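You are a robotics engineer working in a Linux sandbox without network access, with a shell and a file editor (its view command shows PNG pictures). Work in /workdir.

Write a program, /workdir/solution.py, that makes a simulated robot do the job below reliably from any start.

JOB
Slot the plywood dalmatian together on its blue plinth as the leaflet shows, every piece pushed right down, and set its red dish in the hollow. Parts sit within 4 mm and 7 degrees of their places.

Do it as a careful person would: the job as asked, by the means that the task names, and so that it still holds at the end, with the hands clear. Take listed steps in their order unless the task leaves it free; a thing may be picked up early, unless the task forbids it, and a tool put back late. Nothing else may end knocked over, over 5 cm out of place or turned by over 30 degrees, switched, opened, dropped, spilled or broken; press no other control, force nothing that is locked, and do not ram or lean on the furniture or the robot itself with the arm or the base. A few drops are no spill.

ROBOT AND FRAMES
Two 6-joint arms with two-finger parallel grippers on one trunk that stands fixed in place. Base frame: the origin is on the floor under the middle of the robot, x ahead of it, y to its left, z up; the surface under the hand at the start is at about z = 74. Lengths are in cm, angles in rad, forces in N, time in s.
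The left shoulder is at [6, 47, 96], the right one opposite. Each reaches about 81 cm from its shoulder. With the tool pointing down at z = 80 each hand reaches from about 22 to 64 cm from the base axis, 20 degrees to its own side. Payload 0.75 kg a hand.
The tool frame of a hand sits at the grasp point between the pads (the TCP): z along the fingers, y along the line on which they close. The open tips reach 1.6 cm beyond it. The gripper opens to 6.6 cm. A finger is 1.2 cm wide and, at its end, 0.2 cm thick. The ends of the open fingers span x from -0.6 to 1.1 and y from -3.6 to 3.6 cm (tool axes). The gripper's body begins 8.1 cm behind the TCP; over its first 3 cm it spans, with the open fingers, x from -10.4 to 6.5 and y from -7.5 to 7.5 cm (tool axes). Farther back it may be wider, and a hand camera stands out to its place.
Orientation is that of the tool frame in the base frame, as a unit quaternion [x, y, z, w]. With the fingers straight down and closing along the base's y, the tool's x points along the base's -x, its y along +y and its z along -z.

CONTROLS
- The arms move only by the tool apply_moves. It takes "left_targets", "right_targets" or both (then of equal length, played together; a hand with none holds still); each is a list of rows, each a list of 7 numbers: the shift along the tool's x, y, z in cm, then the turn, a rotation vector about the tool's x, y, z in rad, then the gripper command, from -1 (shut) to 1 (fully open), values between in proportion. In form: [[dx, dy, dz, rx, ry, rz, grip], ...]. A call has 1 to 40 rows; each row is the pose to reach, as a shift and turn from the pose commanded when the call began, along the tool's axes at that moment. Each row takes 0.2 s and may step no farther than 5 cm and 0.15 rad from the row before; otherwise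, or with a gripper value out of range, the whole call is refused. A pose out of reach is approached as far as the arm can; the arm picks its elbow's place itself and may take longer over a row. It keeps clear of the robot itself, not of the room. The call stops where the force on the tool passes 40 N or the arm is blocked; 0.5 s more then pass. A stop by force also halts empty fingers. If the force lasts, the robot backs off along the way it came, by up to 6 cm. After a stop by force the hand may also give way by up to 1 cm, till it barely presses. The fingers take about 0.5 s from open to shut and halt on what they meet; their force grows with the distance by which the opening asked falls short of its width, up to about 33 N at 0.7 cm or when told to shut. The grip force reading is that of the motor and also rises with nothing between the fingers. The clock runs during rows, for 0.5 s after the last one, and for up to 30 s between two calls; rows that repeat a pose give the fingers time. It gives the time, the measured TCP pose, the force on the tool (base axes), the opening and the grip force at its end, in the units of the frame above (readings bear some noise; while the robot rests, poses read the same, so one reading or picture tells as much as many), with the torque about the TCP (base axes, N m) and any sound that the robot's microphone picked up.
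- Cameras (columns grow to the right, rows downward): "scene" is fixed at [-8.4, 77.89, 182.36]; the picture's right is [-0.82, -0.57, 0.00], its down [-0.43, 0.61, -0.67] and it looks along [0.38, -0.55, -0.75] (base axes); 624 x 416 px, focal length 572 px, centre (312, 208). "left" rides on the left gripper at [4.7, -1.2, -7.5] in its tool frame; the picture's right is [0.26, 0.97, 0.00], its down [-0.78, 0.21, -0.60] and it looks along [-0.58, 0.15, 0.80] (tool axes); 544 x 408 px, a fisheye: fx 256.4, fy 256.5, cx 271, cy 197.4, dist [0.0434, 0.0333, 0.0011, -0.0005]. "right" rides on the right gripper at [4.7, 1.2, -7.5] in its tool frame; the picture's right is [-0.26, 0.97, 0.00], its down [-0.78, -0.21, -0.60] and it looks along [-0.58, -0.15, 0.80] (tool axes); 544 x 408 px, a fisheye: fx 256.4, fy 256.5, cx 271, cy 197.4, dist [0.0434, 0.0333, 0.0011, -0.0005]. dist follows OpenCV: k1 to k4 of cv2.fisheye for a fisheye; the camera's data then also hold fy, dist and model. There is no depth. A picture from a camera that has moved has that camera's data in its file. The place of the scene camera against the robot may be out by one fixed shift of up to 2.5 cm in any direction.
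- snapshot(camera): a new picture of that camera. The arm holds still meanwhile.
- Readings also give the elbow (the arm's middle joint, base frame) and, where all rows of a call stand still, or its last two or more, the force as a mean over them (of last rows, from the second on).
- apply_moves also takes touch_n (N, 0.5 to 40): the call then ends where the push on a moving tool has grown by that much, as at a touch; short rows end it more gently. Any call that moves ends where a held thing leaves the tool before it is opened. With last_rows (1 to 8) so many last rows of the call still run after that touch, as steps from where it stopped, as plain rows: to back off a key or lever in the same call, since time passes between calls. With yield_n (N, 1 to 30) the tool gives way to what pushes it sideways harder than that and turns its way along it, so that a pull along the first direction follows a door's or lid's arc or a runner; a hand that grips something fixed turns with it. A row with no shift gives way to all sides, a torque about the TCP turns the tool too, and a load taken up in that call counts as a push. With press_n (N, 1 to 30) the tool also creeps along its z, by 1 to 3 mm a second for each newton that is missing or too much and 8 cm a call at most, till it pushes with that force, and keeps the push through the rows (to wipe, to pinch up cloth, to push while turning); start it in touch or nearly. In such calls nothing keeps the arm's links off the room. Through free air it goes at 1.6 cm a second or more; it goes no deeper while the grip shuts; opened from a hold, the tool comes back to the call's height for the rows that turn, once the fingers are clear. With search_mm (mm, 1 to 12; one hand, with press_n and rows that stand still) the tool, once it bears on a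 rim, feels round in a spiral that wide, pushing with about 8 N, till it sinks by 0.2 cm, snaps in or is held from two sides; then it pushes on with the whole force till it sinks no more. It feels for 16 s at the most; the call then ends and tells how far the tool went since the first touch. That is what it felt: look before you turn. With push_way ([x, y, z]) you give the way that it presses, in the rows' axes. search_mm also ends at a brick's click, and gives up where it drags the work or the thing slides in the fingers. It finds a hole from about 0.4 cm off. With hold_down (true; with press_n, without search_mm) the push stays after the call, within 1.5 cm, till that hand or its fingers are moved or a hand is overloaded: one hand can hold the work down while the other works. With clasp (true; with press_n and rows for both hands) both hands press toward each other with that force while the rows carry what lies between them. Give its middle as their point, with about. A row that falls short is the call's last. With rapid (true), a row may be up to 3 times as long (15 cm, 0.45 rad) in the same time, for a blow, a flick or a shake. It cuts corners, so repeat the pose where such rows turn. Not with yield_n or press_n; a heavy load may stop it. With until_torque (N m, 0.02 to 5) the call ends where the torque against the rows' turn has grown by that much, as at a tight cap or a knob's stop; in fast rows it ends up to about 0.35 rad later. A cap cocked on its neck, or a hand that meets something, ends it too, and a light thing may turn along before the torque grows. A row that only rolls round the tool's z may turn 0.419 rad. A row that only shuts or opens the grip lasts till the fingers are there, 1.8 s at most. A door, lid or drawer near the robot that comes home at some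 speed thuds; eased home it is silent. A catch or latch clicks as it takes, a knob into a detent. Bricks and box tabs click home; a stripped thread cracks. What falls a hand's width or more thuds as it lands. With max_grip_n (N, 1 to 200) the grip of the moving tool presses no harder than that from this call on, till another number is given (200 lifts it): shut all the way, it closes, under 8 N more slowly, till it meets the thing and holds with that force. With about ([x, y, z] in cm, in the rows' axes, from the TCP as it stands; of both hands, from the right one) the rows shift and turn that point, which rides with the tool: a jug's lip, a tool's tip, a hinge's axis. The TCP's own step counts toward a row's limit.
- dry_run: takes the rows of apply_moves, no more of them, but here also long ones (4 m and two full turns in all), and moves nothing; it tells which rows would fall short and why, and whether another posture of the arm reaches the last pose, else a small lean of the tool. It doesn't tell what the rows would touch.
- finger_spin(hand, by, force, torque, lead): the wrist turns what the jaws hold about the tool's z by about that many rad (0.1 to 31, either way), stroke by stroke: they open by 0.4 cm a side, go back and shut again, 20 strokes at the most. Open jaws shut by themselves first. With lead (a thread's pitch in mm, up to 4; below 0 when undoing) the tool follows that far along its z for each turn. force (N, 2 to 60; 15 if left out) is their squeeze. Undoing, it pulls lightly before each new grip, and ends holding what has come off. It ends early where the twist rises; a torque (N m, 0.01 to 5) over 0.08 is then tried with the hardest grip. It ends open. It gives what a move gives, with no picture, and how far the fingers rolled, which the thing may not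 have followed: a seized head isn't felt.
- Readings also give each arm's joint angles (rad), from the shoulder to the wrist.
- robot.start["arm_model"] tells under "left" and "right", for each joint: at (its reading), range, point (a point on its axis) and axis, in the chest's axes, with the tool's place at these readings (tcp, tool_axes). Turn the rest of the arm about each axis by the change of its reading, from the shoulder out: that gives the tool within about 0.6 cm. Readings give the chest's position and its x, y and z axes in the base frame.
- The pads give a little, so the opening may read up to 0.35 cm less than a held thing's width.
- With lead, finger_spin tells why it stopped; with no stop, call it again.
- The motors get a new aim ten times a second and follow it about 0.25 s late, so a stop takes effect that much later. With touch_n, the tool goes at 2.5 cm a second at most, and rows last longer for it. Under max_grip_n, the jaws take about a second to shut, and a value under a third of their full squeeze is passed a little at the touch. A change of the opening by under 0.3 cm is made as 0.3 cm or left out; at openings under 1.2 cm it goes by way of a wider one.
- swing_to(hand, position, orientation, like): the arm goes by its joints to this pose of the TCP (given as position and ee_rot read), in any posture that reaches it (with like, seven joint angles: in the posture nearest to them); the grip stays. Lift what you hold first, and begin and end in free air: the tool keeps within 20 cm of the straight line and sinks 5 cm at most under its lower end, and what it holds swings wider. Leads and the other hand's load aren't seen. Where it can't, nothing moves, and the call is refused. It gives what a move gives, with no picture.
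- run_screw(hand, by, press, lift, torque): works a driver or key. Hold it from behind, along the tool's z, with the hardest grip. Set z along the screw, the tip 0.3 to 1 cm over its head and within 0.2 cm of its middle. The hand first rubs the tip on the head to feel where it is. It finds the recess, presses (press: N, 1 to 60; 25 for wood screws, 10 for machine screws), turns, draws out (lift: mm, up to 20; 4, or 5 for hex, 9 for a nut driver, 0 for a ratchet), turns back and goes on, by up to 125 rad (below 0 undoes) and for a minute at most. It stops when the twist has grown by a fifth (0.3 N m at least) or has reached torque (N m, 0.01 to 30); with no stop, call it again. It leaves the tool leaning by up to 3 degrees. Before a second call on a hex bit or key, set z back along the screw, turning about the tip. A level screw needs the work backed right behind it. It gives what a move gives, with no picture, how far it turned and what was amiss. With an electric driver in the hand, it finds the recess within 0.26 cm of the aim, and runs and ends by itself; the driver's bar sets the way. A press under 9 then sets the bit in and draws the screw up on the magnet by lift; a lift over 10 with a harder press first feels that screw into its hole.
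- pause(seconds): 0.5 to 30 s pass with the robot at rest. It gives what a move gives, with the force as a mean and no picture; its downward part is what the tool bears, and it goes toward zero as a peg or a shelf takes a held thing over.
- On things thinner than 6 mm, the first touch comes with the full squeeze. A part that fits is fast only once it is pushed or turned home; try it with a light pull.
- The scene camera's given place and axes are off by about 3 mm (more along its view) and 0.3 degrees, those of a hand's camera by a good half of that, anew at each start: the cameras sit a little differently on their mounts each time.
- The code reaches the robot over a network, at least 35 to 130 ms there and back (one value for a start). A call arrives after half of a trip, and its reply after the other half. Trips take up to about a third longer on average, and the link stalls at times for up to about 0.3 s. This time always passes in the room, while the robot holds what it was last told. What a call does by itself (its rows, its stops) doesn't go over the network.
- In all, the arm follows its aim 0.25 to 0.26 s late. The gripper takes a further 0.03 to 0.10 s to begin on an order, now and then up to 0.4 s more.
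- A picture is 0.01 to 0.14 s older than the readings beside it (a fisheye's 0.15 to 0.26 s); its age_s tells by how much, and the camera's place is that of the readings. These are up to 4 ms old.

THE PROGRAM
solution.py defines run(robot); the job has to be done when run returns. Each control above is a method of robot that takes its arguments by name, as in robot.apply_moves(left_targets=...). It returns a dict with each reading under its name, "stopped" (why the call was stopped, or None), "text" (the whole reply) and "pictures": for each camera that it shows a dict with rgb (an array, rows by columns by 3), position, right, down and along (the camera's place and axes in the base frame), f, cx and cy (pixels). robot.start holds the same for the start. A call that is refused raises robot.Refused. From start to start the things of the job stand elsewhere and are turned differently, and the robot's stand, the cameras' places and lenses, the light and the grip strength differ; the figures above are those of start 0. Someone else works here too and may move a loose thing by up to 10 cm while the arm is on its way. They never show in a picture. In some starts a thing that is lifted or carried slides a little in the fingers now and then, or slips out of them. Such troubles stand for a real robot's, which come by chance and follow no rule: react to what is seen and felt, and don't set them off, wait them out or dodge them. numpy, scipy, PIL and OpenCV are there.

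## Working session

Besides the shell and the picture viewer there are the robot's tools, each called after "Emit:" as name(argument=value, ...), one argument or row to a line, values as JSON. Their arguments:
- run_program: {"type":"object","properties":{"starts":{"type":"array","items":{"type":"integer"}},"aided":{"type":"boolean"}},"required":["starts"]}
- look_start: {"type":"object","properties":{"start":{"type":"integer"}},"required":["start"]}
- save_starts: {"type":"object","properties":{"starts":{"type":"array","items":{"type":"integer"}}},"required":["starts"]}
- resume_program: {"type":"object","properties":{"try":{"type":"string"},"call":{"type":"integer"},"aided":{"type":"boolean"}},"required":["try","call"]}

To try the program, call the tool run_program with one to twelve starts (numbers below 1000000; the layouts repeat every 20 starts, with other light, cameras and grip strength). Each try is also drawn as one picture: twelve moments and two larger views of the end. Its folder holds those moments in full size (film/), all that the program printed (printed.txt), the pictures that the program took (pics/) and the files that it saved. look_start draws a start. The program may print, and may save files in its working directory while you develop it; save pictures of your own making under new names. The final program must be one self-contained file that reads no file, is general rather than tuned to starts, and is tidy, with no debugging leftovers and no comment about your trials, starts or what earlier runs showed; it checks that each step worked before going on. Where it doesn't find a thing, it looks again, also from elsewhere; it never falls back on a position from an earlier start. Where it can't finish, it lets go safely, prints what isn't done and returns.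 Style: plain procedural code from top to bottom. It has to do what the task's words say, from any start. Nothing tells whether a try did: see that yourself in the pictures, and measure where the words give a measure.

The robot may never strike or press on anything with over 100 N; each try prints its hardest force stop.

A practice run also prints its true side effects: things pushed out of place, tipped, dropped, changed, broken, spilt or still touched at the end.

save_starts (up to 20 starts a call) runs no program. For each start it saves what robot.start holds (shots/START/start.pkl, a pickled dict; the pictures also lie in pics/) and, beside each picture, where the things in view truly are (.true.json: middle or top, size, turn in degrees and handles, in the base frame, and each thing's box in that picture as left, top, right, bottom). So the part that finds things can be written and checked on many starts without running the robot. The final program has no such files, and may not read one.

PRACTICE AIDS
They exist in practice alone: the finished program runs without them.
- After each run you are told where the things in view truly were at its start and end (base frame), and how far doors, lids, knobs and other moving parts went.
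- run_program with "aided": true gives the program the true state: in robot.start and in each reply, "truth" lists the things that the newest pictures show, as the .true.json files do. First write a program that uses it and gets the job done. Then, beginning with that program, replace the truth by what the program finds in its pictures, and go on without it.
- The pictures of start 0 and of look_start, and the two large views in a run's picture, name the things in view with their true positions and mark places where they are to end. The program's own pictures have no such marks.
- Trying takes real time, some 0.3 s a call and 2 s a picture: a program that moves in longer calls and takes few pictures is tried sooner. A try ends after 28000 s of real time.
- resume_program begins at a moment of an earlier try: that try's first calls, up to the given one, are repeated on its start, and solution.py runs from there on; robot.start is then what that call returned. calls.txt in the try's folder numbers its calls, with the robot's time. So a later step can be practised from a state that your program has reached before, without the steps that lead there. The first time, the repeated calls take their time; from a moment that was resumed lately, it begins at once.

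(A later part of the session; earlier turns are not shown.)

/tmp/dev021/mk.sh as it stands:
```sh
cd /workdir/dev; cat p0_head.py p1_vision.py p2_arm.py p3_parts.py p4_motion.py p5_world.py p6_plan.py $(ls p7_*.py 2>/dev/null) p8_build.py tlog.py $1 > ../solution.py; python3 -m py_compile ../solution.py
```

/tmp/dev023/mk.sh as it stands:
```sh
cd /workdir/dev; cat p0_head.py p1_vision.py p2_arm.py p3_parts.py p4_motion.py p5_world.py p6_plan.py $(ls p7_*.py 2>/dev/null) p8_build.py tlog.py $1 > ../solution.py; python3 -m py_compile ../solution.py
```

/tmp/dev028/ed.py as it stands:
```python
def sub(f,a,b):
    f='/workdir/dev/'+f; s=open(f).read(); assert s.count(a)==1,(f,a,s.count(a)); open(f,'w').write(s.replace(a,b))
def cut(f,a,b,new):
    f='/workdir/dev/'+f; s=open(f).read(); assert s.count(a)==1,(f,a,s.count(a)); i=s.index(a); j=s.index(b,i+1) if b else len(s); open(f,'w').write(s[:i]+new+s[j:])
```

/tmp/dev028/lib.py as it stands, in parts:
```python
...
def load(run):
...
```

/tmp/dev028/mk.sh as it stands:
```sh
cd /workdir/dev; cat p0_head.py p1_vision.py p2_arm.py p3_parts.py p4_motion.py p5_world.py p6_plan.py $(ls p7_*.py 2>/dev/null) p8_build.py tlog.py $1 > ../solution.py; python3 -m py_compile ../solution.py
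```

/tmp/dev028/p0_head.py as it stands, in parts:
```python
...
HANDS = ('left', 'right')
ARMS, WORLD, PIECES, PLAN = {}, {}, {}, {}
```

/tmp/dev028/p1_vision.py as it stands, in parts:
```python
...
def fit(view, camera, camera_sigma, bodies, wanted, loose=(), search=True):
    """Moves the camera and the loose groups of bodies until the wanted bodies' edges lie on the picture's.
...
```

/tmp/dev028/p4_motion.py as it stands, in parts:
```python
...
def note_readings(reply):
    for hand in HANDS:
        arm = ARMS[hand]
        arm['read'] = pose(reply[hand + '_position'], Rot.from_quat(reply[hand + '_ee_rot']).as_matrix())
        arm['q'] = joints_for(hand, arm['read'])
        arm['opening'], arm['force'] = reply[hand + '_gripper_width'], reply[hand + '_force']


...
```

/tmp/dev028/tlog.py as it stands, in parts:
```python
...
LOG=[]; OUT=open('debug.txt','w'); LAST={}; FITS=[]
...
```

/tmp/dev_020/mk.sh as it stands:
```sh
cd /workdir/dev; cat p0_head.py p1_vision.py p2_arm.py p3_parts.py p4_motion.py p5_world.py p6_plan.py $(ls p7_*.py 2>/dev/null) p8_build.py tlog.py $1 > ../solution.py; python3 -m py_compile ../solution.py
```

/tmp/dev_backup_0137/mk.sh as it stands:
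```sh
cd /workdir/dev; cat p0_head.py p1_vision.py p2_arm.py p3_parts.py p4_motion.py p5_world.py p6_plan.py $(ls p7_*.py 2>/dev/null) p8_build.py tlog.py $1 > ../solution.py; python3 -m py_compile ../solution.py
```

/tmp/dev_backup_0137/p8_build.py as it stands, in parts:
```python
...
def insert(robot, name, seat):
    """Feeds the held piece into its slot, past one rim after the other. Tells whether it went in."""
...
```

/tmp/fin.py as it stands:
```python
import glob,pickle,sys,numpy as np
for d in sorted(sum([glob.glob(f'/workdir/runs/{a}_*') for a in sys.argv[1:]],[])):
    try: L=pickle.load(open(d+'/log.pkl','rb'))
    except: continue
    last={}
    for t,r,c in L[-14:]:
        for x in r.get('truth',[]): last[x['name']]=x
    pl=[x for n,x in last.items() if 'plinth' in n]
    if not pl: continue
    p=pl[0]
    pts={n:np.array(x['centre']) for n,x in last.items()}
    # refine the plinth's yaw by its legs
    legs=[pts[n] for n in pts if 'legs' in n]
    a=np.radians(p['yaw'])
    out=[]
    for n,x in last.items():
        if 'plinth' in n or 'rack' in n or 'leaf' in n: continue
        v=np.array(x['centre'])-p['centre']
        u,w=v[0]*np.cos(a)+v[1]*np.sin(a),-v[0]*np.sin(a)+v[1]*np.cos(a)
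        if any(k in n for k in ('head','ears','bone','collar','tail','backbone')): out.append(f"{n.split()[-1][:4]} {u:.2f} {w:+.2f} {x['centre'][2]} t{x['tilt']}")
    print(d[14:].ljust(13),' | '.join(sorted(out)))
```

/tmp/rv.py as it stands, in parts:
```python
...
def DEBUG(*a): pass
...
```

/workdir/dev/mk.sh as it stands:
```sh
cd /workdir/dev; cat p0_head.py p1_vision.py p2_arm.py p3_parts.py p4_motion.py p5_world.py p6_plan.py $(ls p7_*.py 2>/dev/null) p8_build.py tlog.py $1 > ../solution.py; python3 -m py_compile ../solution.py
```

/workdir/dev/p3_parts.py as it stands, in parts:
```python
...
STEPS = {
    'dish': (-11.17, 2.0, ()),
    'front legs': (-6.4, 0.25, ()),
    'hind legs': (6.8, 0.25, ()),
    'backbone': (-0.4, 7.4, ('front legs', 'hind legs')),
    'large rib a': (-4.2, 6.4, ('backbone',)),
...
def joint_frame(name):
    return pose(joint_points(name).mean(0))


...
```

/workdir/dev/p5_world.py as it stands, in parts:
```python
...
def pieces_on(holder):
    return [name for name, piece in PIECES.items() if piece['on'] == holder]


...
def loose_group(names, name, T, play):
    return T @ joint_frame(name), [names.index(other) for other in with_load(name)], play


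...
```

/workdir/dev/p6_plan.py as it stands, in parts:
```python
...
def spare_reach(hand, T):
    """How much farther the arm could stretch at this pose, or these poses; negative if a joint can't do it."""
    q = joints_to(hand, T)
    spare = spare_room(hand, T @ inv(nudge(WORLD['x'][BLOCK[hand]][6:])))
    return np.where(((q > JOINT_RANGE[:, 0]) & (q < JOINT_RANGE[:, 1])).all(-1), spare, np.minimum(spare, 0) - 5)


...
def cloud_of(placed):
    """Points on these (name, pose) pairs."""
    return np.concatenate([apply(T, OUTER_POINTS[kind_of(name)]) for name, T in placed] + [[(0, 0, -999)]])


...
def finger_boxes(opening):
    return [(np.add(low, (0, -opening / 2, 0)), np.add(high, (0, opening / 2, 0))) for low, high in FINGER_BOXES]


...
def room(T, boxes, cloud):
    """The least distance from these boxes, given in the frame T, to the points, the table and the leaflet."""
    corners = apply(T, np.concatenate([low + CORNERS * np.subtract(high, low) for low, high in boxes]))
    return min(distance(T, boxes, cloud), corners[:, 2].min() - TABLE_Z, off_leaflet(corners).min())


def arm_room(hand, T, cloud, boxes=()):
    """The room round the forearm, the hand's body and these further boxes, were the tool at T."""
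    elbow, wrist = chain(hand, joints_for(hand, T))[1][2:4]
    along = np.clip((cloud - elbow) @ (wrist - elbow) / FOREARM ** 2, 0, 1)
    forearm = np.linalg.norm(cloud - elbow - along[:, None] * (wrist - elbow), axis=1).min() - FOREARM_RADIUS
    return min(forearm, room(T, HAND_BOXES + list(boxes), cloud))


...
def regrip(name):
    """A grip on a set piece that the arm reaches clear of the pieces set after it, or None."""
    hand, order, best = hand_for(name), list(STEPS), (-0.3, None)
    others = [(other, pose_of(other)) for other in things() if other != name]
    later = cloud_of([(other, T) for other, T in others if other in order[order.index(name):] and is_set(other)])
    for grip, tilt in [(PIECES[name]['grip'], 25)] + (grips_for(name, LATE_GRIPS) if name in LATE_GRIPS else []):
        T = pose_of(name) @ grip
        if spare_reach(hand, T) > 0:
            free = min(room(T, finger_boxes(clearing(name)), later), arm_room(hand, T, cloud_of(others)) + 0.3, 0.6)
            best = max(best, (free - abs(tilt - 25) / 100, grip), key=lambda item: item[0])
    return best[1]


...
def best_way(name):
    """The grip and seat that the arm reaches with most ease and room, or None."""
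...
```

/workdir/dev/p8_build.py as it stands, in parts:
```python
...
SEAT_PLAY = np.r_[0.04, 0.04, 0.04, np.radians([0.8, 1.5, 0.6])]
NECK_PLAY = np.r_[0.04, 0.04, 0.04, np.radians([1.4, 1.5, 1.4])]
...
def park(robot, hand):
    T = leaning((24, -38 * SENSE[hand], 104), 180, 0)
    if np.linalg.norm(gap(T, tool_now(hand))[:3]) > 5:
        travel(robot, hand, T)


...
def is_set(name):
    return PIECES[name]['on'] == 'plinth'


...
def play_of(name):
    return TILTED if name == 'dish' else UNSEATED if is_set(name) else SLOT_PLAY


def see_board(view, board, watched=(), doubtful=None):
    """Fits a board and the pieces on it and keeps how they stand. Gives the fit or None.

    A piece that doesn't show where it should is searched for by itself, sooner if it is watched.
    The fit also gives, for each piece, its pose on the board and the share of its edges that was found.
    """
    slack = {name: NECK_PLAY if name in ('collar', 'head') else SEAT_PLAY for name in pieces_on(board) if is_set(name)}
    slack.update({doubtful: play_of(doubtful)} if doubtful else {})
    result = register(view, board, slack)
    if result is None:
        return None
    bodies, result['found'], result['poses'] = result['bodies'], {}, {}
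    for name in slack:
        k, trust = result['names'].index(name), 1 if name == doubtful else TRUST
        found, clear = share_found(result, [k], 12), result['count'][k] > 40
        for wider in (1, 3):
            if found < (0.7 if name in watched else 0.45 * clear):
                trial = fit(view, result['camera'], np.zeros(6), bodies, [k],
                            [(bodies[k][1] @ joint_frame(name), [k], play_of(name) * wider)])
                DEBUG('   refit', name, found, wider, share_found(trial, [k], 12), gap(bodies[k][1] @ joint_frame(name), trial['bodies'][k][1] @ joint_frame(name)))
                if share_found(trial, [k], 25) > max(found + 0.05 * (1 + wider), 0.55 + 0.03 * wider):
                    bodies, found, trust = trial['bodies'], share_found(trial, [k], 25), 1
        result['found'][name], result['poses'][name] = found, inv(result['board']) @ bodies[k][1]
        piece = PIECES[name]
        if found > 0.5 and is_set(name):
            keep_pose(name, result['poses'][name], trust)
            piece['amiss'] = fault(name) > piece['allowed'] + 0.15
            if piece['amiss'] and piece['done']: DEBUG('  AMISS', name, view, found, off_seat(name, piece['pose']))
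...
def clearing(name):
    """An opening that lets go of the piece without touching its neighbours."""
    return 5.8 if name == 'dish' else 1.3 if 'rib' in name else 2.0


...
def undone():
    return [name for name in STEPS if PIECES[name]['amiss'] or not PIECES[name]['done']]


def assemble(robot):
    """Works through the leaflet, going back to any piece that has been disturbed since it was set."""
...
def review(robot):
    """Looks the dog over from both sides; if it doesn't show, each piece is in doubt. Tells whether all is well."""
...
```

```bash
cd /workdir; cat > /tmp/e3.py <<'EOF'
import sys; sys.path.insert(0,'/workdir/dev')
from ed import *
sub('p6_plan.py','''        if spare_reach(hand, T) > 0:
            free = min(room(T, finger_boxes(clearing(name)), later), arm_room(hand, T, cloud_of(others)) + 0.3, 0.6)
            best = max(best, (free - abs(tilt - 25) / 100, grip), key=lambda item: item[0])
''','''        reach = spare_reach(hand, T)
        free = min(room(T, finger_boxes(clearing(name)), later), arm_room(hand, T, cloud_of(others)), reach / 4, 0.6)
        if reach > 0:
            best = max(best, (free - abs(tilt - 25) / 100, grip), key=lambda item: item[0])
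''')
sub('p8_build.py','''    slack = {name: NECK_PLAY if name in ('collar', 'head') else SEAT_PLAY for name in pieces_on(board) if is_set(name)}
''','''    slack = {name: NECK_PLAY if name in ('collar', 'head') else SEAT_PLAY
             for name in STEPS if board == 'plinth' and is_set(name)}
''')
sub('p8_build.py','''                trial = fit(view, result['camera'], np.zeros(6), bodies, [k],
                            [(bodies[k][1] @ joint_frame(name), [k], play_of(name) * wider)])
''','''                group = loose_group(result['names'], name, bodies[k][1], play_of(name) * wider)
                trial = fit(view, result['camera'], np.zeros(6), bodies, group[1], [group])
''')
EOF
python3 /tmp/e3.py; cat > dev/t10.py <<'EOF'

def STEP(name): DEBUG('#####',name,len(LOG)-1)
def main(robot):
    import re
    for D in ['/workdir/runs/'+r+'/' for r in ('028_start106','028_start108','026_start19','026_start29','023_start4')]:
        L=pickle.load(open(D+'log.pkl','rb')); T=open(D+'debug.txt').read()
        r0=int(re.findall(r'##### review (\d+)',T)[0]); j=r0
        while L[j][0].startswith('snap'): j-=1
        if np.abs(np.subtract(L[j][1]['left_position'],robot.start['left_position'])).max()<0.1: break
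    else: DEBUG('no match'); return
    s=int(re.findall(r'##### ears (\d+)',T)[0])
    a,w,p=pickle.load(open(f'{D}/state_{s}.pkl','rb')); ARMS.update(a); WORLD.update(w); PIECES.update(p)
    way=best_way('ears'); PIECES['ears'].update(grip=way['grip'],seat=way['seat'],on='plinth',pose=way['seat'])
    note_readings(robot.start); LAST.update(robot.start)
    for h in HANDS: ARMS[h]['command']=L[r0][2][h]
    ARMS['left']['grip']=2.4; WORLD['hand']='left'
    assemble(robot)
    for _ in range(3):
        if review(robot): break
        assemble(robot)
    for hand in HANDS: park(robot,hand)
    DEBUG('DONE',undone())
EOF
sh dev/mk.sh t10.py; sed -n 519,524p runs/028_start106/calls.txt | cut -c1-150; sed -n 465,470p runs/028_start106/debug.txt
```

```text
519 992.7 s apply_moves
520 994.9 s apply_moves
521 995.0 s snapshot
522 999.0 s apply_moves
523 999.1 s snapshot
524 1003.7 s apply_moves
  held #516 [31/34] 0 0.91 [ 0.32 -0.28 -0.02 -0.28  0.04  2.65]
  dog #516 [1720/1853] [[ 0.1  -0.2   0.01]] [[ 0.1  -0.19  0.11]] [0.9]
relaxed [[0.08 0.09 0.42]] [-1.8, 6.6, -1.3]
placed #521 [1739/1885] 0.93 [-0.04  0.18  0.05 -0.26 -0.14  0.67]
##### review 521
   refit ears 0.34 1 0.39 [-0.04  0.01  0.01 -0.01 -0.55 -0.3 ]
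```

Emit:
resume_program(
  try="028_start106",
  call=521,
  aided=true,
)

```text
start 106: the program ran to its end; ended at 1062 s after 27 calls; force stops 0; side effects: none; picture: runs/029_start106/film.png
truly, at the start (base frame, cm): blue dog plinth middle [42.3, 2.1, 75.4], turned -161.0 degrees; hind legs middle [51.8, 43.7, 80.7], turned -90.0 degrees; front legs middle [51.8, 35.5, 80.7], turned -90.0 degrees; rump middle [51.8, 28.3, 77.9], turned -90.0 degrees; large rib middle [44.3, 43.6, 78.2], turned -90.0 degrees; small rib middle [44.3, 35.7, 77.4], turned -90.0 degrees; large rib middle [44.3, 28.4, 78.2], turned -90.0 degrees; black ears middle [36.8, 43.7, 77.3], turned -90.0 degrees; large rib middle [36.8, 35.4, 78.2], turned -90.0 degrees; small rib middle [36.8, 28.3, 77.4], turned -90.0 degrees; backbone middle [54.0, -25.8, 78.4], turned -90.0 degrees; dog head middle [46.6, -19.6, 78.5], turned -90.0 degrees; dog tail middle [46.5, -28.0, 78.5], turned -90.0 degrees; red collar middle [46.5, -34.3, 77.7], turned -90.0 degrees; plywood bone middle [39.1, -19.6, 76.7], turned -90.0 degrees; toy dog dish middle [39.9, -30.8, 76.4], turned -90.0 degrees
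truly, at the end (base frame, cm): blue dog plinth middle [29.6, 8.6, 75.4], turned 89.0 degrees; hind legs middle [29.7, 15.4, 81.1], turned -1.0 degrees; front legs middle [29.5, 2.2, 81.1], turned 179.0 degrees; rump middle [29.7, 17.6, 85.3], turned -1.0 degrees; large rib middle [29.5, 4.4, 84.8], turned 180.0 degrees; small rib middle [29.6, 11.0, 85.2], turned 179.0 degrees; large rib middle [29.6, 6.6, 84.8], turned 179.0 degrees; black ears middle [29.5, -0.5, 94.2], turned 179.0 degrees; large rib middle [29.6, 8.8, 84.8], turned 179.0 degrees; small rib middle [29.7, 13.2, 85.2], turned 180.0 degrees; backbone middle [29.6, 8.2, 86.0], turned 89.0 degrees; dog head middle [29.5, -2.1, 92.5], turned 89.0 degrees; red collar middle [29.5, -0.2, 89.1], turned 179.0 degrees; plywood bone middle [29.5, -4.4, 93.5], turned 179.0 degrees; toy dog dish middle [32.6, -2.8, 77.4], turned -24.0 degrees; rib holder middle [43.1, 36.5, 75.2], turned -90.0 degrees
```

```bash
cd /workdir; cut -c1-330 runs/029_start106/debug.txt; python3 /tmp/fin.py 029
```

```text
##### ears 0
  AMISS head #1 0.95 [ 0.09  0.01  0.16  3.73  0.42 -0.07]
  AMISS bone #1 0.92 [-0.36  0.    0.1  -0.04 -0.23  2.77]
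placed #1 [1772/1883] 0.96 [-0.46  0.02  0.13  0.17 -0.01  4.52]
STRAIGHTEN ears [-0.46  0.02  0.13  0.17 -0.01  4.52] 1.19 False [1.79 3.79 0.  ]
at grip [ 0.05  0.    0.19 -0.9  -0.19  0.48]
relaxed [[0.13 0.03 0.1 ]] [-1.7, 7.4, 1.6]
##### head 11
   refit head 0.18 1 0.86 [-0.09 -0.08 -0.08 -3.2   0.24 -1.18]
   refit bone 0.29 1 0.67 [-0.02 -0.01  0.01 -0.05 -0.1   0.56]
placed #14 [517/709] 0.86 [ 0.03  0.12  0.12  0.6   0.27 -1.04]
##### ears 14
placed #17 [1788/1911] 1.00 [ 0.07  0.17  0.11  0.01  0.13 -1.28]
##### review 17
review [1438/1556] {'dish': (0.49, 0.3), 'front legs': (0.91, 0.1), 'hind legs': (0.93, 0.0), 'backbone': (0.93, 0.2), 'large rib a': (0.95, 0.2), 'large rib b': (0.91, 0.1), 'large rib c': (0.96, 0.1), 'small rib a': (0.97, 0.1), 'small rib b': (0.8, 0.2), 'collar': (0.97, 0.2), 'rump': (0.96, 0.2), 'tail': (0.94, 0.2), 'head':
review [500/566] {'dish': (0.76, 0.3), 'front legs': (0.96, 0.1), 'hind legs': (0.0, 0.0), 'backbone': (0.7, 0.2), 'large rib a': (0.62, 0.2), 'large rib b': (0.0, 0.1), 'large rib c': (0.0, 0.1), 'small rib a': (0.0, 0.1), 'small rib b': (0.0, 0.2), 'collar': (0.98, 0.2), 'rump': (0.0, 0.2), 'tail': (0.0, 0.2), 'head': (0.88, 0
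review [796/930] {'dish': (0.45, 0.3), 'front legs': (0.93, 0.1), 'hind legs': (0.92, 0.0), 'backbone': (0.93, 0.2), 'large rib a': (1.0, 0.2), 'large rib b': (0.95, 0.1), 'large rib c': (0.98, 0.1), 'small rib a': (0.92, 0.1), 'small rib b': (0.94, 0.2), 'collar': (0.91, 0.2), 'rump': (0.72, 0.2), 'tail': (0.51, 0.2), 'head': (
review [904/967] {'dish': (0.7, 0.3), 'front legs': (0.95, 0.1), 'hind legs': (0.97, 0.0), 'backbone': (0.84, 0.2), 'large rib a': (0.0, 0.2), 'large rib b': (0.93, 0.1), 'large rib c': (0.98, 0.1), 'small rib a': (1.0, 0.1), 'small rib b': (1.0, 0.2), 'collar': (0.97, 0.2), 'rump': (0.88, 0.2), 'tail': (0.95, 0.2), 'head': (0.8
DONE []
029_start106  back -0.40 -0.01 86.0 t0 | bone -13.00 -0.13 93.5 t0 | coll -8.80 -0.05 89.1 t1 | ears -9.10 -0.06 94.2 t0 | head -10.70 -0.09 92.5 t0 | tail 9.40 +0.06 89.1 t0
```

```bash
cd /workdir; sed -i "s/on='plinth',pose=way\['seat'\])/on='plinth',pose=way['seat'],done=True)/" dev/t10.py; sh dev/mk.sh t10.py
```

```text
(no output)
```

Emit:
resume_program(
  try="028_start108",
  call=543,
  aided=true,
)

```text
start 108: the program ran to its end; ended at 1057 s after 33 calls; force stops 0; side effects: none; picture: runs/030_start108/film.png
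truly, at the start (base frame, cm): blue dog plinth middle [39.1, 9.7, 75.4], turned 81.0 degrees; hind legs middle [46.8, 48.7, 80.7], turned -90.0 degrees; front legs middle [46.8, 40.5, 80.7], turned -90.0 degrees; rump middle [46.8, 33.3, 77.9], turned -90.0 degrees; large rib middle [39.3, 48.6, 78.2], turned -90.0 degrees; small rib middle [39.3, 40.7, 77.4], turned -90.0 degrees; large rib middle [39.3, 33.4, 78.2], turned -90.0 degrees; black ears middle [31.8, 48.7, 77.3], turned -90.0 degrees; large rib middle [31.8, 40.4, 78.2], turned -90.0 degrees; small rib middle [31.8, 33.3, 77.4], turned -90.0 degrees; backbone middle [49.8, -22.0, 78.4], turned -95.0 degrees; dog head middle [42.8, -15.2, 78.5], turned -95.0 degrees; dog tail middle [42.1, -23.6, 78.5], turned -95.0 degrees; red collar middle [41.6, -29.8, 77.7], turned -95.0 degrees; plywood bone middle [35.3, -14.6, 76.7], turned -95.0 degrees; toy dog dish middle [35.3, -25.9, 76.4], turned -95.0 degrees
truly, at the end (base frame, cm): blue dog plinth middle [27.4, 2.4, 75.4], turned 73.0 degrees; hind legs middle [29.3, 8.9, 81.1], turned 164.0 degrees; front legs middle [25.5, -3.7, 81.1], turned 163.0 degrees; rump middle [29.9, 11.1, 85.3], turned -17.0 degrees; large rib middle [26.1, -1.6, 84.8], turned 163.0 degrees; small rib middle [28.0, 4.7, 85.2], turned 164.0 degrees; large rib middle [26.8, 0.5, 84.8], turned 164.0 degrees; black ears middle [24.9, -6.4, 94.2], turned 163.0 degrees; large rib middle [27.4, 2.6, 84.8], turned 163.0 degrees; small rib middle [28.7, 6.8, 85.2], turned 164.0 degrees; backbone middle [27.2, 2.0, 86.0], turned 73.0 degrees; dog head middle [24.4, -7.9, 92.5], turned 74.0 degrees; dog tail middle [30.0, 11.6, 89.1], turned 72.0 degrees; red collar middle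 [24.9, -6.0, 89.1], turned 163.0 degrees; plywood bone middle [23.8, -10.1, 93.5], turned 164.0 degrees; toy dog dish middle [27.3, -9.2, 77.4], turned -124.0 degrees
```

Emit:
resume_program(
  try="026_start29",
  call=512,
  aided=true,
)

```text
start 29: the program ran to its end; ended at 1201 s after 109 calls; force stops 0; side effects: none; picture: runs/031_start29/film.png
truly, at the start (base frame, cm): blue dog plinth middle [35.9, 9.0, 75.4], turned -79.0 degrees; hind legs middle [46.8, 48.7, 80.7], turned -90.0 degrees; front legs middle [46.8, 40.5, 80.7], turned -90.0 degrees; rump middle [46.8, 33.3, 77.9], turned -90.0 degrees; large rib middle [39.3, 48.6, 78.2], turned -90.0 degrees; small rib middle [39.3, 40.7, 77.4], turned -90.0 degrees; large rib middle [39.3, 33.4, 78.2], turned -90.0 degrees; black ears middle [31.8, 48.7, 77.3], turned -90.0 degrees; large rib middle [31.8, 40.4, 78.2], turned -90.0 degrees; small rib middle [31.8, 33.3, 77.4], turned -90.0 degrees; backbone middle [49.2, -22.4, 78.4], turned -96.0 degrees; dog head middle [42.4, -15.5, 78.5], turned -96.0 degrees; dog tail middle [41.5, -23.8, 78.5], turned -96.0 degrees; red collar middle [40.9, -30.0, 77.7], turned -96.0 degrees; plywood bone middle [34.9, -14.7, 76.7], turned -96.0 degrees; toy dog dish middle [34.7, -26.0, 76.4], turned -96.0 degrees
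truly, at the end (base frame, cm): blue dog plinth middle [33.2, -0.8, 75.4], turned -5.0 degrees; hind legs middle [39.9, -1.4, 81.1], turned -95.0 degrees; front legs middle [26.8, -0.3, 81.1], turned -95.0 degrees; rump middle [42.1, -1.6, 85.3], turned 85.0 degrees; large rib middle [29.0, -0.4, 84.8], turned 85.0 degrees; small rib middle [35.5, -1.0, 85.2], turned -95.0 degrees; large rib middle [31.2, -0.6, 84.8], turned 85.0 degrees; black ears middle [41.1, 14.0, 76.0], turned -139.0 degrees; large rib middle [33.4, -0.9, 84.8], turned 85.0 degrees; small rib middle [37.7, -1.2, 85.2], turned -96.0 degrees; backbone middle [32.8, -0.8, 86.0], turned -5.0 degrees; dog head middle [36.7, 7.2, 76.1], turned 98.0 degrees; dog tail middle [42.6, -1.6, 89.1], turned -5.0 degrees; red collar middle [24.4, -0.1, 89.1], turned -95.0 degrees; plywood bone middle [49.4, 8.5, 74.2], turned 171.0 degrees; toy dog dish middle [21.7, -3.2, 77.4], turned -113.0 degrees
```

```bash
cd /workdir; for d in runs/030* runs/031*; do echo $d; cut -c1-150 $d/debug.txt; done; python3 /tmp/fin.py 030 031
```

```text
runs/030_start108
##### review 0
  AMISS head #2 1.00 [ 0.03  0.01  0.15  2.95  0.38 -0.6 ]
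  AMISS ears #2 0.96 [-0.31  0.01  0.06  0.88 -0.01  2.04]
  AMISS head #4 0.80 [ 0.05  0.01  0.16  2.8   0.66 -0.42]
  AMISS ears #4 0.96 [-0.33  0.02  0.07  0.68  0.62  1.59]
  AMISS head #7 0.72 [ 0.08  0.01  0.16  2.73  0.47 -0.  ]
  AMISS ears #7 0.92 [-0.33  0.01  0.09 -0.23  0.4   1.36]
review [1432/1523] {'dish': (0.02, 0.1), 'front legs': (0.92, 0.0), 'hind legs': (0.96, 0.1), 'backbone': (0.88, 0.2), 'large rib a': (0.94, 0.1), 'la
review [503/569] {'dish': (0.38, 0.1), 'front legs': (0.85, 0.0), 'hind legs': (0.0, 0.1), 'backbone': (0.86, 0.2), 'large rib a': (0.95, 0.1), 'large
review [926/1096] {'dish': (0.7, 0.1), 'front legs': (0.56, 0.0), 'hind legs': (0.8, 0.1), 'backbone': (0.8, 0.2), 'large rib a': (0.09, 0.1), 'large 
review [737/827] {'dish': (0.0, 0.1), 'front legs': (0.0, 0.0), 'hind legs': (0.81, 0.1), 'backbone': (0.89, 0.2), 'large rib a': (0.0, 0.1), 'large r
##### head 9
  AMISS head #11 0.82 [ 0.13  0.02  0.21  3.91  0.43 -0.5 ]
  AMISS bone #11 0.82 [-0.32  0.03  0.12  1.02 -0.33  1.48]
  AMISS ears #11 0.92 [-0.35  0.01  0.15  0.    0.99  1.59]
placed #11 [695/860] 0.82 [ 0.13  0.02  0.21  3.91  0.43 -0.5 ]
STRAIGHTEN head [ 0.13  0.02  0.21  3.91  0.43 -0.5 ] 1.40 False [-0.09  5.89  0.  ]
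at grip [-0.08 -0.01  0.12  0.02 -0.24 -0.1 ]
relaxed [[ 0.05 -0.09  0.14]] [4.2, 4.9, -0.5]
##### head 19
   refit head 0.09 1 0.09 [-0.    0.01 -0.01  0.16  0.08  0.05]
   refit head 0.09 3 0.06 [-0.    0.01 -0.02  0.27  0.12  0.06]
  AMISS head #20 0.09 84.25
placed #20 [460/711] 0.09 [-0.01 -0.02 -0.12 -1.14 -0.46 -0.4 ]
   refit head 0.57 1 0.52 [ 0.01  0.   -0.   -0.01 -0.07  0.08]
   refit head 0.57 3 0.52 [ 0.01  0.    0.   -0.04 -0.09  0.08]
placed #22 [925/1128] 0.57 [-0.01 -0.04  0.01 -0.05  0.54  0.02]
##### review 22
review [1404/1489] {'dish': (0.1, 0.1), 'front legs': (0.94, 0.1), 'hind legs': (0.93, 0.0), 'backbone': (0.95, 0.2), 'large rib a': (0.96, 0.1), 'lar
review [508/560] {'dish': (0.42, 0.1), 'front legs': (0.91, 0.1), 'hind legs': (0.0, 0.0), 'backbone': (0.87, 0.2), 'large rib a': (0.94, 0.1), 'large
review [965/1142] {'dish': (0.77, 0.1), 'front legs': (0.73, 0.1), 'hind legs': (0.83, 0.0), 'backbone': (0.83, 0.2), 'large rib a': (0.0, 0.1), 'larg
review [732/823] {'dish': (0.0, 0.1), 'front legs': (0.0, 0.1), 'hind legs': (0.84, 0.0), 'backbone': (0.94, 0.2), 'large rib a': (0.0, 0.1), 'large r
DONE []
runs/031_start29
##### review 0
  AMISS head #2 0.93 [ 0.07  0.01  0.16  2.67  1.41 -0.45]
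  AMISS head #4 0.96 [ 0.07  0.01  0.15  2.78  1.11 -0.45]
  AMISS head #7 0.96 [ 0.08  0.    0.13  2.    1.07 -0.37]
review [998/1087] {'dish': (0.76, 0.1), 'front legs': (0.9, 0.1), 'hind legs': (0.68, 0.0), 'backbone': (0.97, 0.2), 'large rib a': (0.94, 0.1), 'larg
review [971/1066] {'dish': (0.0, 0.1), 'front legs': (0.8, 0.1), 'hind legs': (0.96, 0.0), 'backbone': (0.94, 0.2), 'large rib a': (0.66, 0.1), 'large
review [1037/1139] {'dish': (0.35, 0.1), 'front legs': (0.91, 0.1), 'hind legs': (0.87, 0.0), 'backbone': (0.94, 0.2), 'large rib a': (0.88, 0.1), 'la
review [911/977] {'dish': (0.0, 0.1), 'front legs': (0.42, 0.1), 'hind legs': (0.95, 0.0), 'backbone': (0.91, 0.2), 'large rib a': (0.8, 0.1), 'large 
##### head 9
  AMISS head #11 0.90 [ 0.17  0.    0.23  2.91  0.47 -1.36]
   refit bone 0.31 1 0.82 [ 0.3   0.13  0.06 -0.04 -0.06 -0.59]
  AMISS bone #11 0.82 [ 0.4   0.   -0.09 -1.13 -1.16 -1.52]
placed #11 [627/846] 0.90 [ 0.17 -0.21  0.23  2.91  0.47 -1.36]
STRAIGHTEN head [ 0.17  0.    0.23  2.91  0.47 -1.36] 1.26 False [3.19 6.09 0.  ]
at grip [ 0.16  0.02  0.32 -0.74 -0.26  0.36]
NO GRASP 0.00
##### head 20
   refit collar 0.15 1 0.33 [-0.14  0.2   0.01 -1.24  1.12  2.99]
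   refit collar 0.15 3 0.38 [-0.09  0.19 -0.01 -1.55 -0.3   5.42]
  AMISS collar #21 0.15 75.74
   refit head 0.04 1 0.09 [ 0.02  0.09 -0.11 -0.92  1.84 -0.26]
   refit head 0.04 3 0.08 [ 0.48 -2.19 -0.22 -1.24  9.35 -8.36]
  AMISS head #21 0.04 103.83
placed #21 [260/482] 0.04 [ 0.13  0.12  0.21  2.87  1.13 -1.02]
NOTE 22 None ['heard: thud, thud, thud']
   refit head 0.11 1 0.11 [ 0.   -0.   -0.    0.07 -0.   -0.05]
   refit head 0.11 3 0.25 [  0.26  -1.89   0.9    6.95 -12.83  -5.74]
  AMISS head #23 0.11 116.95
   refit ears 0.00 1 0.00 [ 0. -0. -0. -0. -0.  0.]
   refit ears 0.00 3 0.45 [ 0.03 -2.99 -0.41 -2.74  3.86 -1.77]
  AMISS ears #23 0.00 47.47
placed #23 [365/569] 0.11 [ 0.16 -0.16  0.21  2.86 -0.   -1.47]
   refit head 0.10 1 0.08 [ 0.08 -0.59 -0.01 -0.09 -0.32 -0.66]
   refit head 0.10 3 0.16 [ 0.22 -1.63 -0.15  0.49 -0.29 -3.72]
  AMISS head #25 0.10 84.16
   refit ears 0.00 1 0.07 [ 0.   -0.62 -0.08  0.37  0.41 -0.13]
   refit ears 0.00 3 0.57 [-0.02 -2.69 -0.39 -1.97  4.49 -1.17]
  AMISS ears #25 0.00 46.99
placed #25 [119/265] 0.10 [ 0.18 -0.03  0.22  2.3   0.12 -1.37]
   refit head 0.21 1 0.25 [ 0.   -0.   -0.01  0.2  -0.01  0.01]
   refit head 0.21 3 0.15 [ 0.02 -0.25 -0.14 -1.32  0.69 -0.45]
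  AMISS head #27 0.21 68.81
placed #27 [319/432] 0.21 [ 0.17  0.    0.27  3.96 -0.28 -1.4 ]
##### head 27
   refit head 0.12 1 0.16 [ 0.02 -0.15  0.02 -0.26 -0.26  0.  ]
   refit head 0.12 3 0.29 [  0.41  -2.85   0.27   2.59   1.23 -11.12]
  AMISS head #28 0.12 93.55
placed #28 [337/488] 0.12 [ 0.01  0.03  0.03 -0.38 -0.92 -0.06]
   refit head 0.13 1 0.09 [-0.   -0.03  0.01  0.03 -0.49  0.04]
   refit head 0.13 3 0.19 [-0.09 -2.09  0.85  1.31  3.   -5.31]
  AMISS head #30 0.13 118.32
   refit ears 0.03 1 0.11 [-0.01 -0.33 -0.05  0.25  0.64 -0.2 ]
   refit ears 0.03 3 0.07 [-0.15 -0.98 -0.2   0.02  5.88 -0.55]
  AMISS ears #30 0.03 62.23
placed #30 [324/539] 0.13 [ 0.01 -0.29  0.06  0.78 -0.76 -0.05]
   refit head 0.46 1 0.43 [ 0.   -0.01  0.01 -0.15 -0.06  0.  ]
   refit head 0.46 3 0.17 [ 0.19 -1.01  0.07 -1.56  4.68 -8.75]
   refit ears 0.00 1 0.32 [-0.07 -0.84 -0.13  0.36 -0.09 -0.06]
   refit ears 0.00 3 0.17 [-0.04 -0.6  -0.07  0.3  -0.62 -0.19]
  AMISS ears #32 0.00 41.23
placed #32 [150/247] 0.46 [-0.   -0.02 -0.04 -0.72  0.32 -0.11]
   refit head 0.09 1 0.16 [ 0.06 -0.62  0.04  0.49 -0.36 -0.46]
   refit head 0.09 3 0.20 [ 0.08 -1.07  0.07  0.38 -2.89 -0.5 ]
  AMISS head #34 0.09 83.23
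placed #34 [329/482] 0.09 [ 0.    0.02  0.01  0.12 -0.19 -0.1 ]
   refit head 0.14 1 0.15 [-0.    0.   -0.    0.11 -0.    0.  ]
   refit head 0.14 3 0.25 [-0.    0.   -0.01  3.64 -0.11  0.02]
  AMISS head #36 0.14 136.64
rack #36 [122/251] 0.14 False
   refit head 0.02 1 0.02 [ 0.   -0.    0.    0.01  0.    0.  ]
   refit head 0.02 3 0.02 [-0.08  0.01 -0.    0.02 -0.04 -0.03]
  AMISS head #38 0.02 178.22
rack #38 [116/306] 0.02 False
   refit head 0.06 1 0.05 [-0.   -0.   -0.   -0.08  0.   -0.  ]
   refit head 0.06 3 0.07 [-0.   -0.   -0.03 -0.09  0.04 -0.01]
  AMISS head #40 0.06 97.61
rack #40 [97/225] 0.06 False
   refit head 0.14 1 0.13 [ 0.01 -0.    0.    0.23  0.    0.01]
   refit head 0.14 3 0.33 [ 0.04 -0.01 -0.01  3.04  0.02 -0.09]
  AMISS head #42 0.14 141.11
rack #42 [121/252] 0.14 False
FAILED head None False
##### review 42
   refit large rib c 0.41 1 0.97 [-0.01  0.02  0.    0.04 -6.15  0.55]
  AMISS large rib c #45 0.97 [ 0.02  0.02  0.02 -0.17 -5.89  0.64]
   refit ears 0.13 1 0.06 [-0.    0.02 -0.04  0.05 -1.19 -0.02]
   refit ears 0.13 3 0.06 [-0.05 -0.26 -0.13  0.62 -1.58 -0.07]
  AMISS ears #45 0.13 92.44
  AMISS large rib c #47 0.92 [ 0.01  0.01 -0.   -0.09 -6.38  0.37]
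  AMISS large rib c #50 0.89 [ 0.01  0.01  0.01 -0.06 -6.57  0.23]
   refit ears 0.01 1 0.25 [ 0.02 -0.   -0.18 -0.4   5.65  0.  ]
   refit ears 0.01 3 0.39 [ 0.1  -0.79 -0.43 -1.45 -0.22 -0.35]
  AMISS ears #50 0.01 84.62
  AMISS large rib c #52 0.73 [ 0.01  0.    0.   -0.18 -6.76  0.12]
review [798/1007] {'dish': (0.75, 0.1), 'front legs': (0.93, 0.0), 'hind legs': (0.88, 0.0), 'backbone': (0.95, 0.0), 'large rib a': (0.96, 0.1), 'lar
review [941/1043] {'dish': (0.0, 0.1), 'front legs': (0.33, 0.0), 'hind legs': (0.93, 0.0), 'backbone': (0.94, 0.0), 'large rib a': (0.77, 0.1), 'larg
review [872/1052] {'dish': (0.43, 0.1), 'front legs': (0.87, 0.0), 'hind legs': (0.9, 0.0), 'backbone': (0.95, 0.0), 'large rib a': (0.91, 0.1), 'larg
review [884/982] {'dish': (0.0, 0.1), 'front legs': (0.38, 0.0), 'hind legs': (0.94, 0.0), 'backbone': (0.88, 0.0), 'large rib a': (0.88, 0.1), 'large
##### large rib c 52
  AMISS large rib c #55 0.91 [-0.05  0.    0.02  0.11 -6.83 -0.04]
placed #55 [1459/1528] 0.91 [-0.05 -0.03  0.02  0.11 -6.83 -0.04]
STRAIGHTEN large rib c [-0.05  0.    0.02  0.11 -6.83 -0.04] 0.98 False [1.74 5.74 0.  ]
at grip [ 0.19 -0.11  0.24  0.09  0.25 -0.58]
relaxed [[ 0.08 -0.04 -0.11]] [4.5, -5.3, 0.9]
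##### large rib c 64
placed #65 [1601/1697] 0.86 [-0.05  0.01  0.04  0.07 -0.23 -0.24]
##### head 65
   refit head 0.13 1 0.26 [-0.01  0.07  0.02 -0.13 -0.9   0.07]
   refit head 0.13 3 0.30 [-0.04  0.27 -0.06  0.33 -3.89  0.44]
  AMISS head #68 0.13 74.62
placed #68 [323/454] 0.13 [-0.04 -0.02  0.06 -0.16 -1.27  0.16]
   refit head 0.14 1 0.15 [-0.02  0.08  0.01  0.15 -0.06 -0.03]
   refit head 0.14 3 0.14 [ 0.21 -1.82  0.6   8.45 -0.89 -9.01]
  AMISS head #70 0.14 113.72
   refit ears 0.00 1 0.00 [-0.   -0.01 -0.   -0.    0.01  0.  ]
   refit ears 0.00 3 0.37 [ 0.04 -2.62 -0.4  -2.88  3.48 -1.37]
  AMISS ears #70 0.00 59.57
placed #70 [381/577] 0.14 [-0.02  0.1  -0.   -0.11 -0.69 -0.03]
   refit head 0.39 1 0.42 [-0.01 -0.02  0.   -0.06 -0.03 -0.01]
   refit head 0.39 3 0.51 [ 0.24 -1.17  0.06  0.04  3.19 -8.08]
   refit ears 0.00 1 0.24 [ 0.01 -0.84 -0.13  0.36 -0.45  0.18]
   refit ears 0.00 3 0.26 [ 0.02 -0.83 -0.14  0.48 -0.81  0.36]
  AMISS ears #72 0.00 40.53
placed #72 [143/233] 0.39 [-0.01 -0.01 -0.02 -0.47  0.53  0.06]
   refit head 0.10 1 0.11 [ 0.   -0.03  0.   -0.06 -0.04 -0.  ]
   refit head 0.10 3 0.49 [  0.39  -2.4    0.14   1.48  -0.85 -10.09]
  AMISS head #74 0.10 72.28
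placed #74 [281/420] 0.10 [ 0.   -0.05  0.04  0.27 -0.79 -0.09]
   refit head 0.10 1 0.10 [-0.   -0.    0.01  0.16 -0.02  0.  ]
   refit head 0.10 3 0.27 [ 0.    0.   -0.02  3.75 -0.26 -0.01]
  AMISS head #76 0.10 130.19
rack #76 [104/243] 0.10 False
   refit head 0.01 1 0.01 [ 0.   -0.    0.    0.02  0.    0.01]
   refit head 0.01 3 0.01 [-0.02 -0.    0.01 -0.   -0.05 -0.  ]
  AMISS head #78 0.01 180.22
rack #78 [121/309] 0.01 False
   refit head 0.05 1 0.04 [-0.01  0.   -0.   -0.02  0.02  0.01]
   refit head 0.05 3 0.03 [-0.04 -0.   -0.03 -0.35  0.09  0.04]
  AMISS head #80 0.05 119.49
rack #80 [105/242] 0.05 False
   refit head 0.12 1 0.12 [-0.    0.   -0.    0.04 -0.01 -0.  ]
   refit head 0.12 3 0.27 [-0.01  0.   -0.02  3.84 -0.1   0.04]
  AMISS head #82 0.12 127.19
rack #82 [109/239] 0.12 False
FAILED head None False
##### review 82
   refit ears 0.14 1 0.05 [-0.    0.01 -0.04  0.02 -1.22 -0.01]
   refit ears 0.14 3 0.14 [-0.01 -0.07 -0.11  2.43 -1.68 -0.04]
  AMISS ears #85 0.14 92.87
   refit ears 0.01 1 0.00 [ 0.01 -0.06 -0.12  0.4   3.68 -0.02]
   refit ears 0.01 3 0.18 [ 0.07 -0.55 -0.44 -0.58 -0.22 -0.1 ]
  AMISS ears #90 0.01 87.26
review [844/997] {'dish': (0.76, 0.1), 'front legs': (0.92, 0.0), 'hind legs': (0.84, 0.1), 'backbone': (0.95, 0.1), 'large rib a': (0.96, 0.0), 'larg
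review [938/1029] {'dish': (0.0, 0.1), 'front legs': (0.81, 0.0), 'hind legs': (0.96, 0.1), 'backbone': (0.93, 0.1), 'large rib a': (0.71, 0.0), 'larg
review [895/1085] {'dish': (0.34, 0.1), 'front legs': (0.91, 0.0), 'hind legs': (0.83, 0.1), 'backbone': (0.96, 0.1), 'large rib a': (0.92, 0.0), 'lar
review [925/1004] {'dish': (0.0, 0.1), 'front legs': (0.9, 0.0), 'hind legs': (0.93, 0.1), 'backbone': (0.92, 0.1), 'large rib a': (0.83, 0.0), 'large
##### head 92
   refit head 0.28 1 0.34 [-0.    0.01 -0.01  0.24 -0.34  0.19]
   refit head 0.28 3 0.35 [-0.    0.01 -0.08  0.6  -2.9   1.74]
  AMISS head #94 0.28 87.46
placed #94 [372/508] 0.28 [-0.05  0.1   0.08 -0.02 -2.12  0.21]
   refit head 0.16 1 0.12 [-0.01  0.01  0.01 -0.07 -0.09 -0.14]
   refit head 0.16 3 0.15 [ 0.2  -2.19  1.06  7.34 -0.65 -6.45]
  AMISS head #96 0.16 118.85
   refit ears 0.00 1 0.00 [-0.   -0.04 -0.01  0.01  0.04 -0.01]
   refit ears 0.00 3 0.37 [ 0.03 -2.59 -0.38 -2.34  3.2  -1.47]
  AMISS ears #96 0.00 61.10
placed #96 [388/598] 0.16 [-0.02  0.07 -0.   -0.1  -0.44 -0.01]
   refit head 0.15 1 0.18 [-0.   -0.01 -0.    0.24 -0.03 -0.05]
   refit head 0.15 3 0.18 [ 0.31 -1.29 -0.01  1.55 -0.67 -5.2 ]
  AMISS head #98 0.15 79.07
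   refit ears 0.00 1 0.00 [-0.   -0.01 -0.   -0.    0.01 -0.01]
   refit ears 0.00 3 0.51 [ 0.01 -2.43 -0.38 -2.69  3.01 -1.39]
  AMISS ears #98 0.00 41.63
placed #98 [134/265] 0.15 [-0.   -0.01 -0.02 -0.19 -0.18 -0.04]
   refit head 0.13 1 0.13 [ 0.   -0.01  0.    0.08 -0.06  0.  ]
   refit head 0.13 3 0.15 [ 0.1  -0.67 -0.02  0.05 -1.38 -1.05]
  AMISS head #100 0.13 78.85
placed #100 [287/433] 0.13 [ 0.01 -0.06  0.05  0.17 -0.84 -0.17]
   refit head 0.09 1 0.09 [ 0.   -0.   -0.    0.19 -0.01  0.  ]
   refit head 0.09 3 0.25 [-0.02  0.   -0.01  4.55 -0.19  0.08]
  AMISS head #102 0.09 130.77
rack #102 [116/243] 0.09 False
   refit head 0.02 1 0.03 [-0.01  0.    0.    0.   -0.    0.01]
   refit head 0.02 3 0.02 [-0.06  0.01  0.02 -0.28  0.06  0.13]
  AMISS head #104 0.02 181.16
rack #104 [112/313] 0.02 False
   refit head 0.02 1 0.02 [ 0.    0.    0.    0.04 -0.   -0.  ]
   refit head 0.02 3 0.00 [ 0.02 -0.    0.02  0.04 -0.04  0.01]
  AMISS head #106 0.02 149.95
rack #106 [104/273] 0.02 False
   refit head 0.12 1 0.09 [-0.01  0.    0.    0.1  -0.02  0.  ]
   refit head 0.12 3 0.22 [-0.02  0.   -0.02  4.39 -0.11  0.07]
  AMISS head #108 0.12 131.09
rack #108 [115/242] 0.12 False
FAILED head None False
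DONE ['head', 'bone', 'ears']
030_start108  back -0.44 +0.07 86.0 t0 | bone -13.01 -0.21 93.5 t0 | coll -8.76 -0.07 89.1 t1 | ears -9.15 -0.18 94.2 t0 | head -10.73 -0.14 92.5 t0 | tail 9.56 +0.20 89.1 t3
031_start29   back -0.40 -0.03 86.0 t0 | bone 15.33 +10.68 74.2 t90 | coll -8.83 -0.07 89.1 t0 | ears 6.58 +15.43 76.0 t179 | head 2.79 +8.27 76.1 t87 | tail 9.43 +0.02 89.1 t0
```

```bash
cd /workdir; python3 - <<'EOF'
import pickle,numpy as np
L=pickle.load(open('runs/031_start29/log.pkl','rb'))
for i in range(9,24):
    t,r,c=L[i]
    tr={x['name'].split()[-1]:(x['centre'],x['tilt']) for x in r.get('truth',[]) if x['name'].split()[-1] in('head','ears','bone','collar')}
    print(i,t,r.get('right_position'),r.get('right_gripper_width'),r.get('right_grasp_force'),r.get('right_force'),tr)
EOF
ls runs/031_start29/pics | head -30; cat dev/show.py
```

```text
9 snap  None None None None {'ears': ([24.1, -0.5, 94.2], 3), 'head': ([22.5, -0.3, 92.5], 3), 'collar': ([24.4, -0.2, 89.2], 3), 'bone': ([20.3, -0.2, 93.5], 3)}
10 apply_moves [23.65, -0.08, 98.37] 2.41 0.1 [0.4, 2.0, 3.4] {'ears': ([24.1, -0.5, 94.2], 3), 'head': ([22.5, -0.3, 92.5], 3), 'collar': ([24.4, -0.2, 89.2], 3), 'bone': ([20.3, -0.2, 93.5], 3)}
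11 snap  None None None None {'ears': ([24.1, -0.5, 94.2], 3), 'head': ([22.5, -0.3, 92.5], 3), 'collar': ([24.4, -0.2, 89.2], 3), 'bone': ([20.3, -0.2, 93.5], 3)}
12 apply_moves [23.61, -0.15, 98.12] 2.02 0.1 [-0.7, -3.2, 0.4] {'ears': ([24.1, -0.5, 94.2], 3), 'head': ([22.5, -0.3, 92.5], 3), 'collar': ([24.4, -0.2, 89.2], 3), 'bone': ([20.3, -0.2, 93.5], 3)}
13 apply_moves [25.93, -0.62, 97.9] 2.02 0.1 [-5.5, -8.7, -2.1] {'ears': ([26.0, 0.8, 94.7], 18), 'head': ([24.0, 0.7, 93.4], 18), 'collar': ([24.9, 0.3, 89.4], 9), 'bone': ([22.1, 1.0, 95.0], 18)}
14 apply_moves [25.79, 0.02, 96.95] 2.03 0.6 [2.9, 2.8, 19.3] {'ears': ([26.0, 1.2, 94.4], 23), 'head': ([24.0, 1.1, 93.2], 22), 'collar': ([24.7, 0.3, 89.2], 14), 'bone': ([22.3, 1.5, 94.9], 22)}
15 apply_moves [25.78, -0.83, 93.55] 2.0 0.1 [-3.2, -4.9, 2.9] {'ears': ([28.0, 1.7, 94.1], 44), 'head': ([25.7, 1.6, 93.9], 44), 'collar': ([24.9, 0.6, 89.4], 14), 'bone': ([24.8, 2.2, 96.1], 40)}
16 apply_moves [25.85, -0.79, 94.28] 2.0 0.0 [-4.2, -8.2, 0.6] {'ears': ([27.7, 1.6, 94.5], 40), 'head': ([25.4, 1.5, 94.1], 40), 'collar': ([24.9, 0.6, 89.4], 12), 'bone': ([24.3, 2.1, 96.2], 40)}
17 apply_moves [25.85, -0.59, 94.39] 2.0 0.0 [-2.9, -3.4, -2.2] {'ears': ([27.7, 1.7, 94.6], 39), 'head': ([25.4, 1.7, 94.1], 39), 'collar': ([24.9, 0.7, 89.4], 12), 'bone': ([24.3, 2.2, 96.3], 39)}
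18 apply_moves [26.06, -0.52, 94.4] 0.0 25.8 [1.8, 2.6, -0.1] {'ears': ([28.0, 0.6, 93.9], 50), 'head': ([25.7, 0.8, 93.9], 50), 'collar': ([24.4, 0.2, 89.3], 7), 'bone': ([25.0, 1.2, 96.3], 42)}
19 apply_moves [26.06, -0.57, 94.42] 2.0 0.1 [0.0, -2.1, -2.3] {'ears': ([28.1, 1.6, 93.9], 51), 'head': ([25.7, 1.4, 93.9], 51), 'collar': ([24.4, 0.6, 89.4], 10), 'bone': ([25.0, 1.8, 96.3], 50)}
20 apply_moves [25.93, -0.66, 97.33] 2.0 0.1 [-0.3, -1.2, -3.6] {'ears': ([27.8, 0.6, 94.0], 48), 'head': ([25.5, 0.7, 93.9], 48), 'collar': ([24.4, 0.2, 89.2], 5), 'bone': ([24.8, 1.1, 96.3], 33)}
21 snap  None None None None {'ears': ([27.8, 0.6, 94.0], 48), 'head': ([25.5, 0.7, 93.9], 48), 'collar': ([24.4, 0.2, 89.2], 5), 'bone': ([24.8, 1.1, 96.3], 33)}
22 apply_moves [25.47, -4.42, 99.42] 2.39 0.1 [5.6, 7.9, 0.5] {'ears': ([41.1, 14.0, 76.0], 179), 'head': ([36.7, 7.2, 76.1], 87), 'collar': ([24.4, 0.0, 89.1], 0), 'bone': ([49.4, 8.5, 74.2], 90)}
23 snap  None None None None {'ears': ([41.1, 14.0, 76.0], 179), 'head': ([36.7, 7.2, 76.1], 87), 'collar': ([24.4, 0.0, 89.1], 0), 'bone': ([49.4, 8.5, 74.2], 90)}
564_left.json
564_left.png
566_left.json
566_left.png
568_left.json
568_left.png
572_right.json
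572_right.png
574_right.json
574_right.png
576_right.json
576_right.png
586_right.json
586_right.png
588_right.json
588_right.png
590_right.json
590_right.png
592_right.json
592_right.png
593_right.json
593_right.png
596_right.json
596_right.png
598_right.json
598_right.png
600_right.json
600_right.png
602_right.json
602_right.png
# usage: show.py RUN ZOOM idx...
import sys,os
if os.path.exists('/tmp/x.png'): os.remove('/tmp/x.png')
exec(open('/workdir/dev/off.py').read())
run=sys.argv[1]; L=pickle.load(open(f'/workdir/runs/{run}/log.pkl','rb')); F=pickle.load(open(f'/workdir/runs/{run}/fits.pkl','rb'))
ims=[]; z=float(sys.argv[2])
for a in sys.argv[3:]:
    i=int(a); g={}
    for f in F:
        if f['i']==i and f['pixel'] is not None:
            g[tuple(f['wanted'])]=f; print(i,f['search'],' '.join(f"{f['bodies'][k][0][:7]} {int(f['hits'][k])}/{int(f['count'][k])}" for k in f['wanted']))
    res={k:np.concatenate([f[k] for f in g.values()]) for k in ('pixel','hit')} if g else {}
    im=overlay({'picture':list(L[i][1]['pictures'].values())[0]},res,z,rot=False,crop=(0,0,544,int(os.environ.get('H',300)))); cv2.putText(im,a,(5,20),0,.7,(255,255,0),2); ims.append(im)
montage(ims,min(len(ims),2 if len(ims)<=4 else 3))
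```

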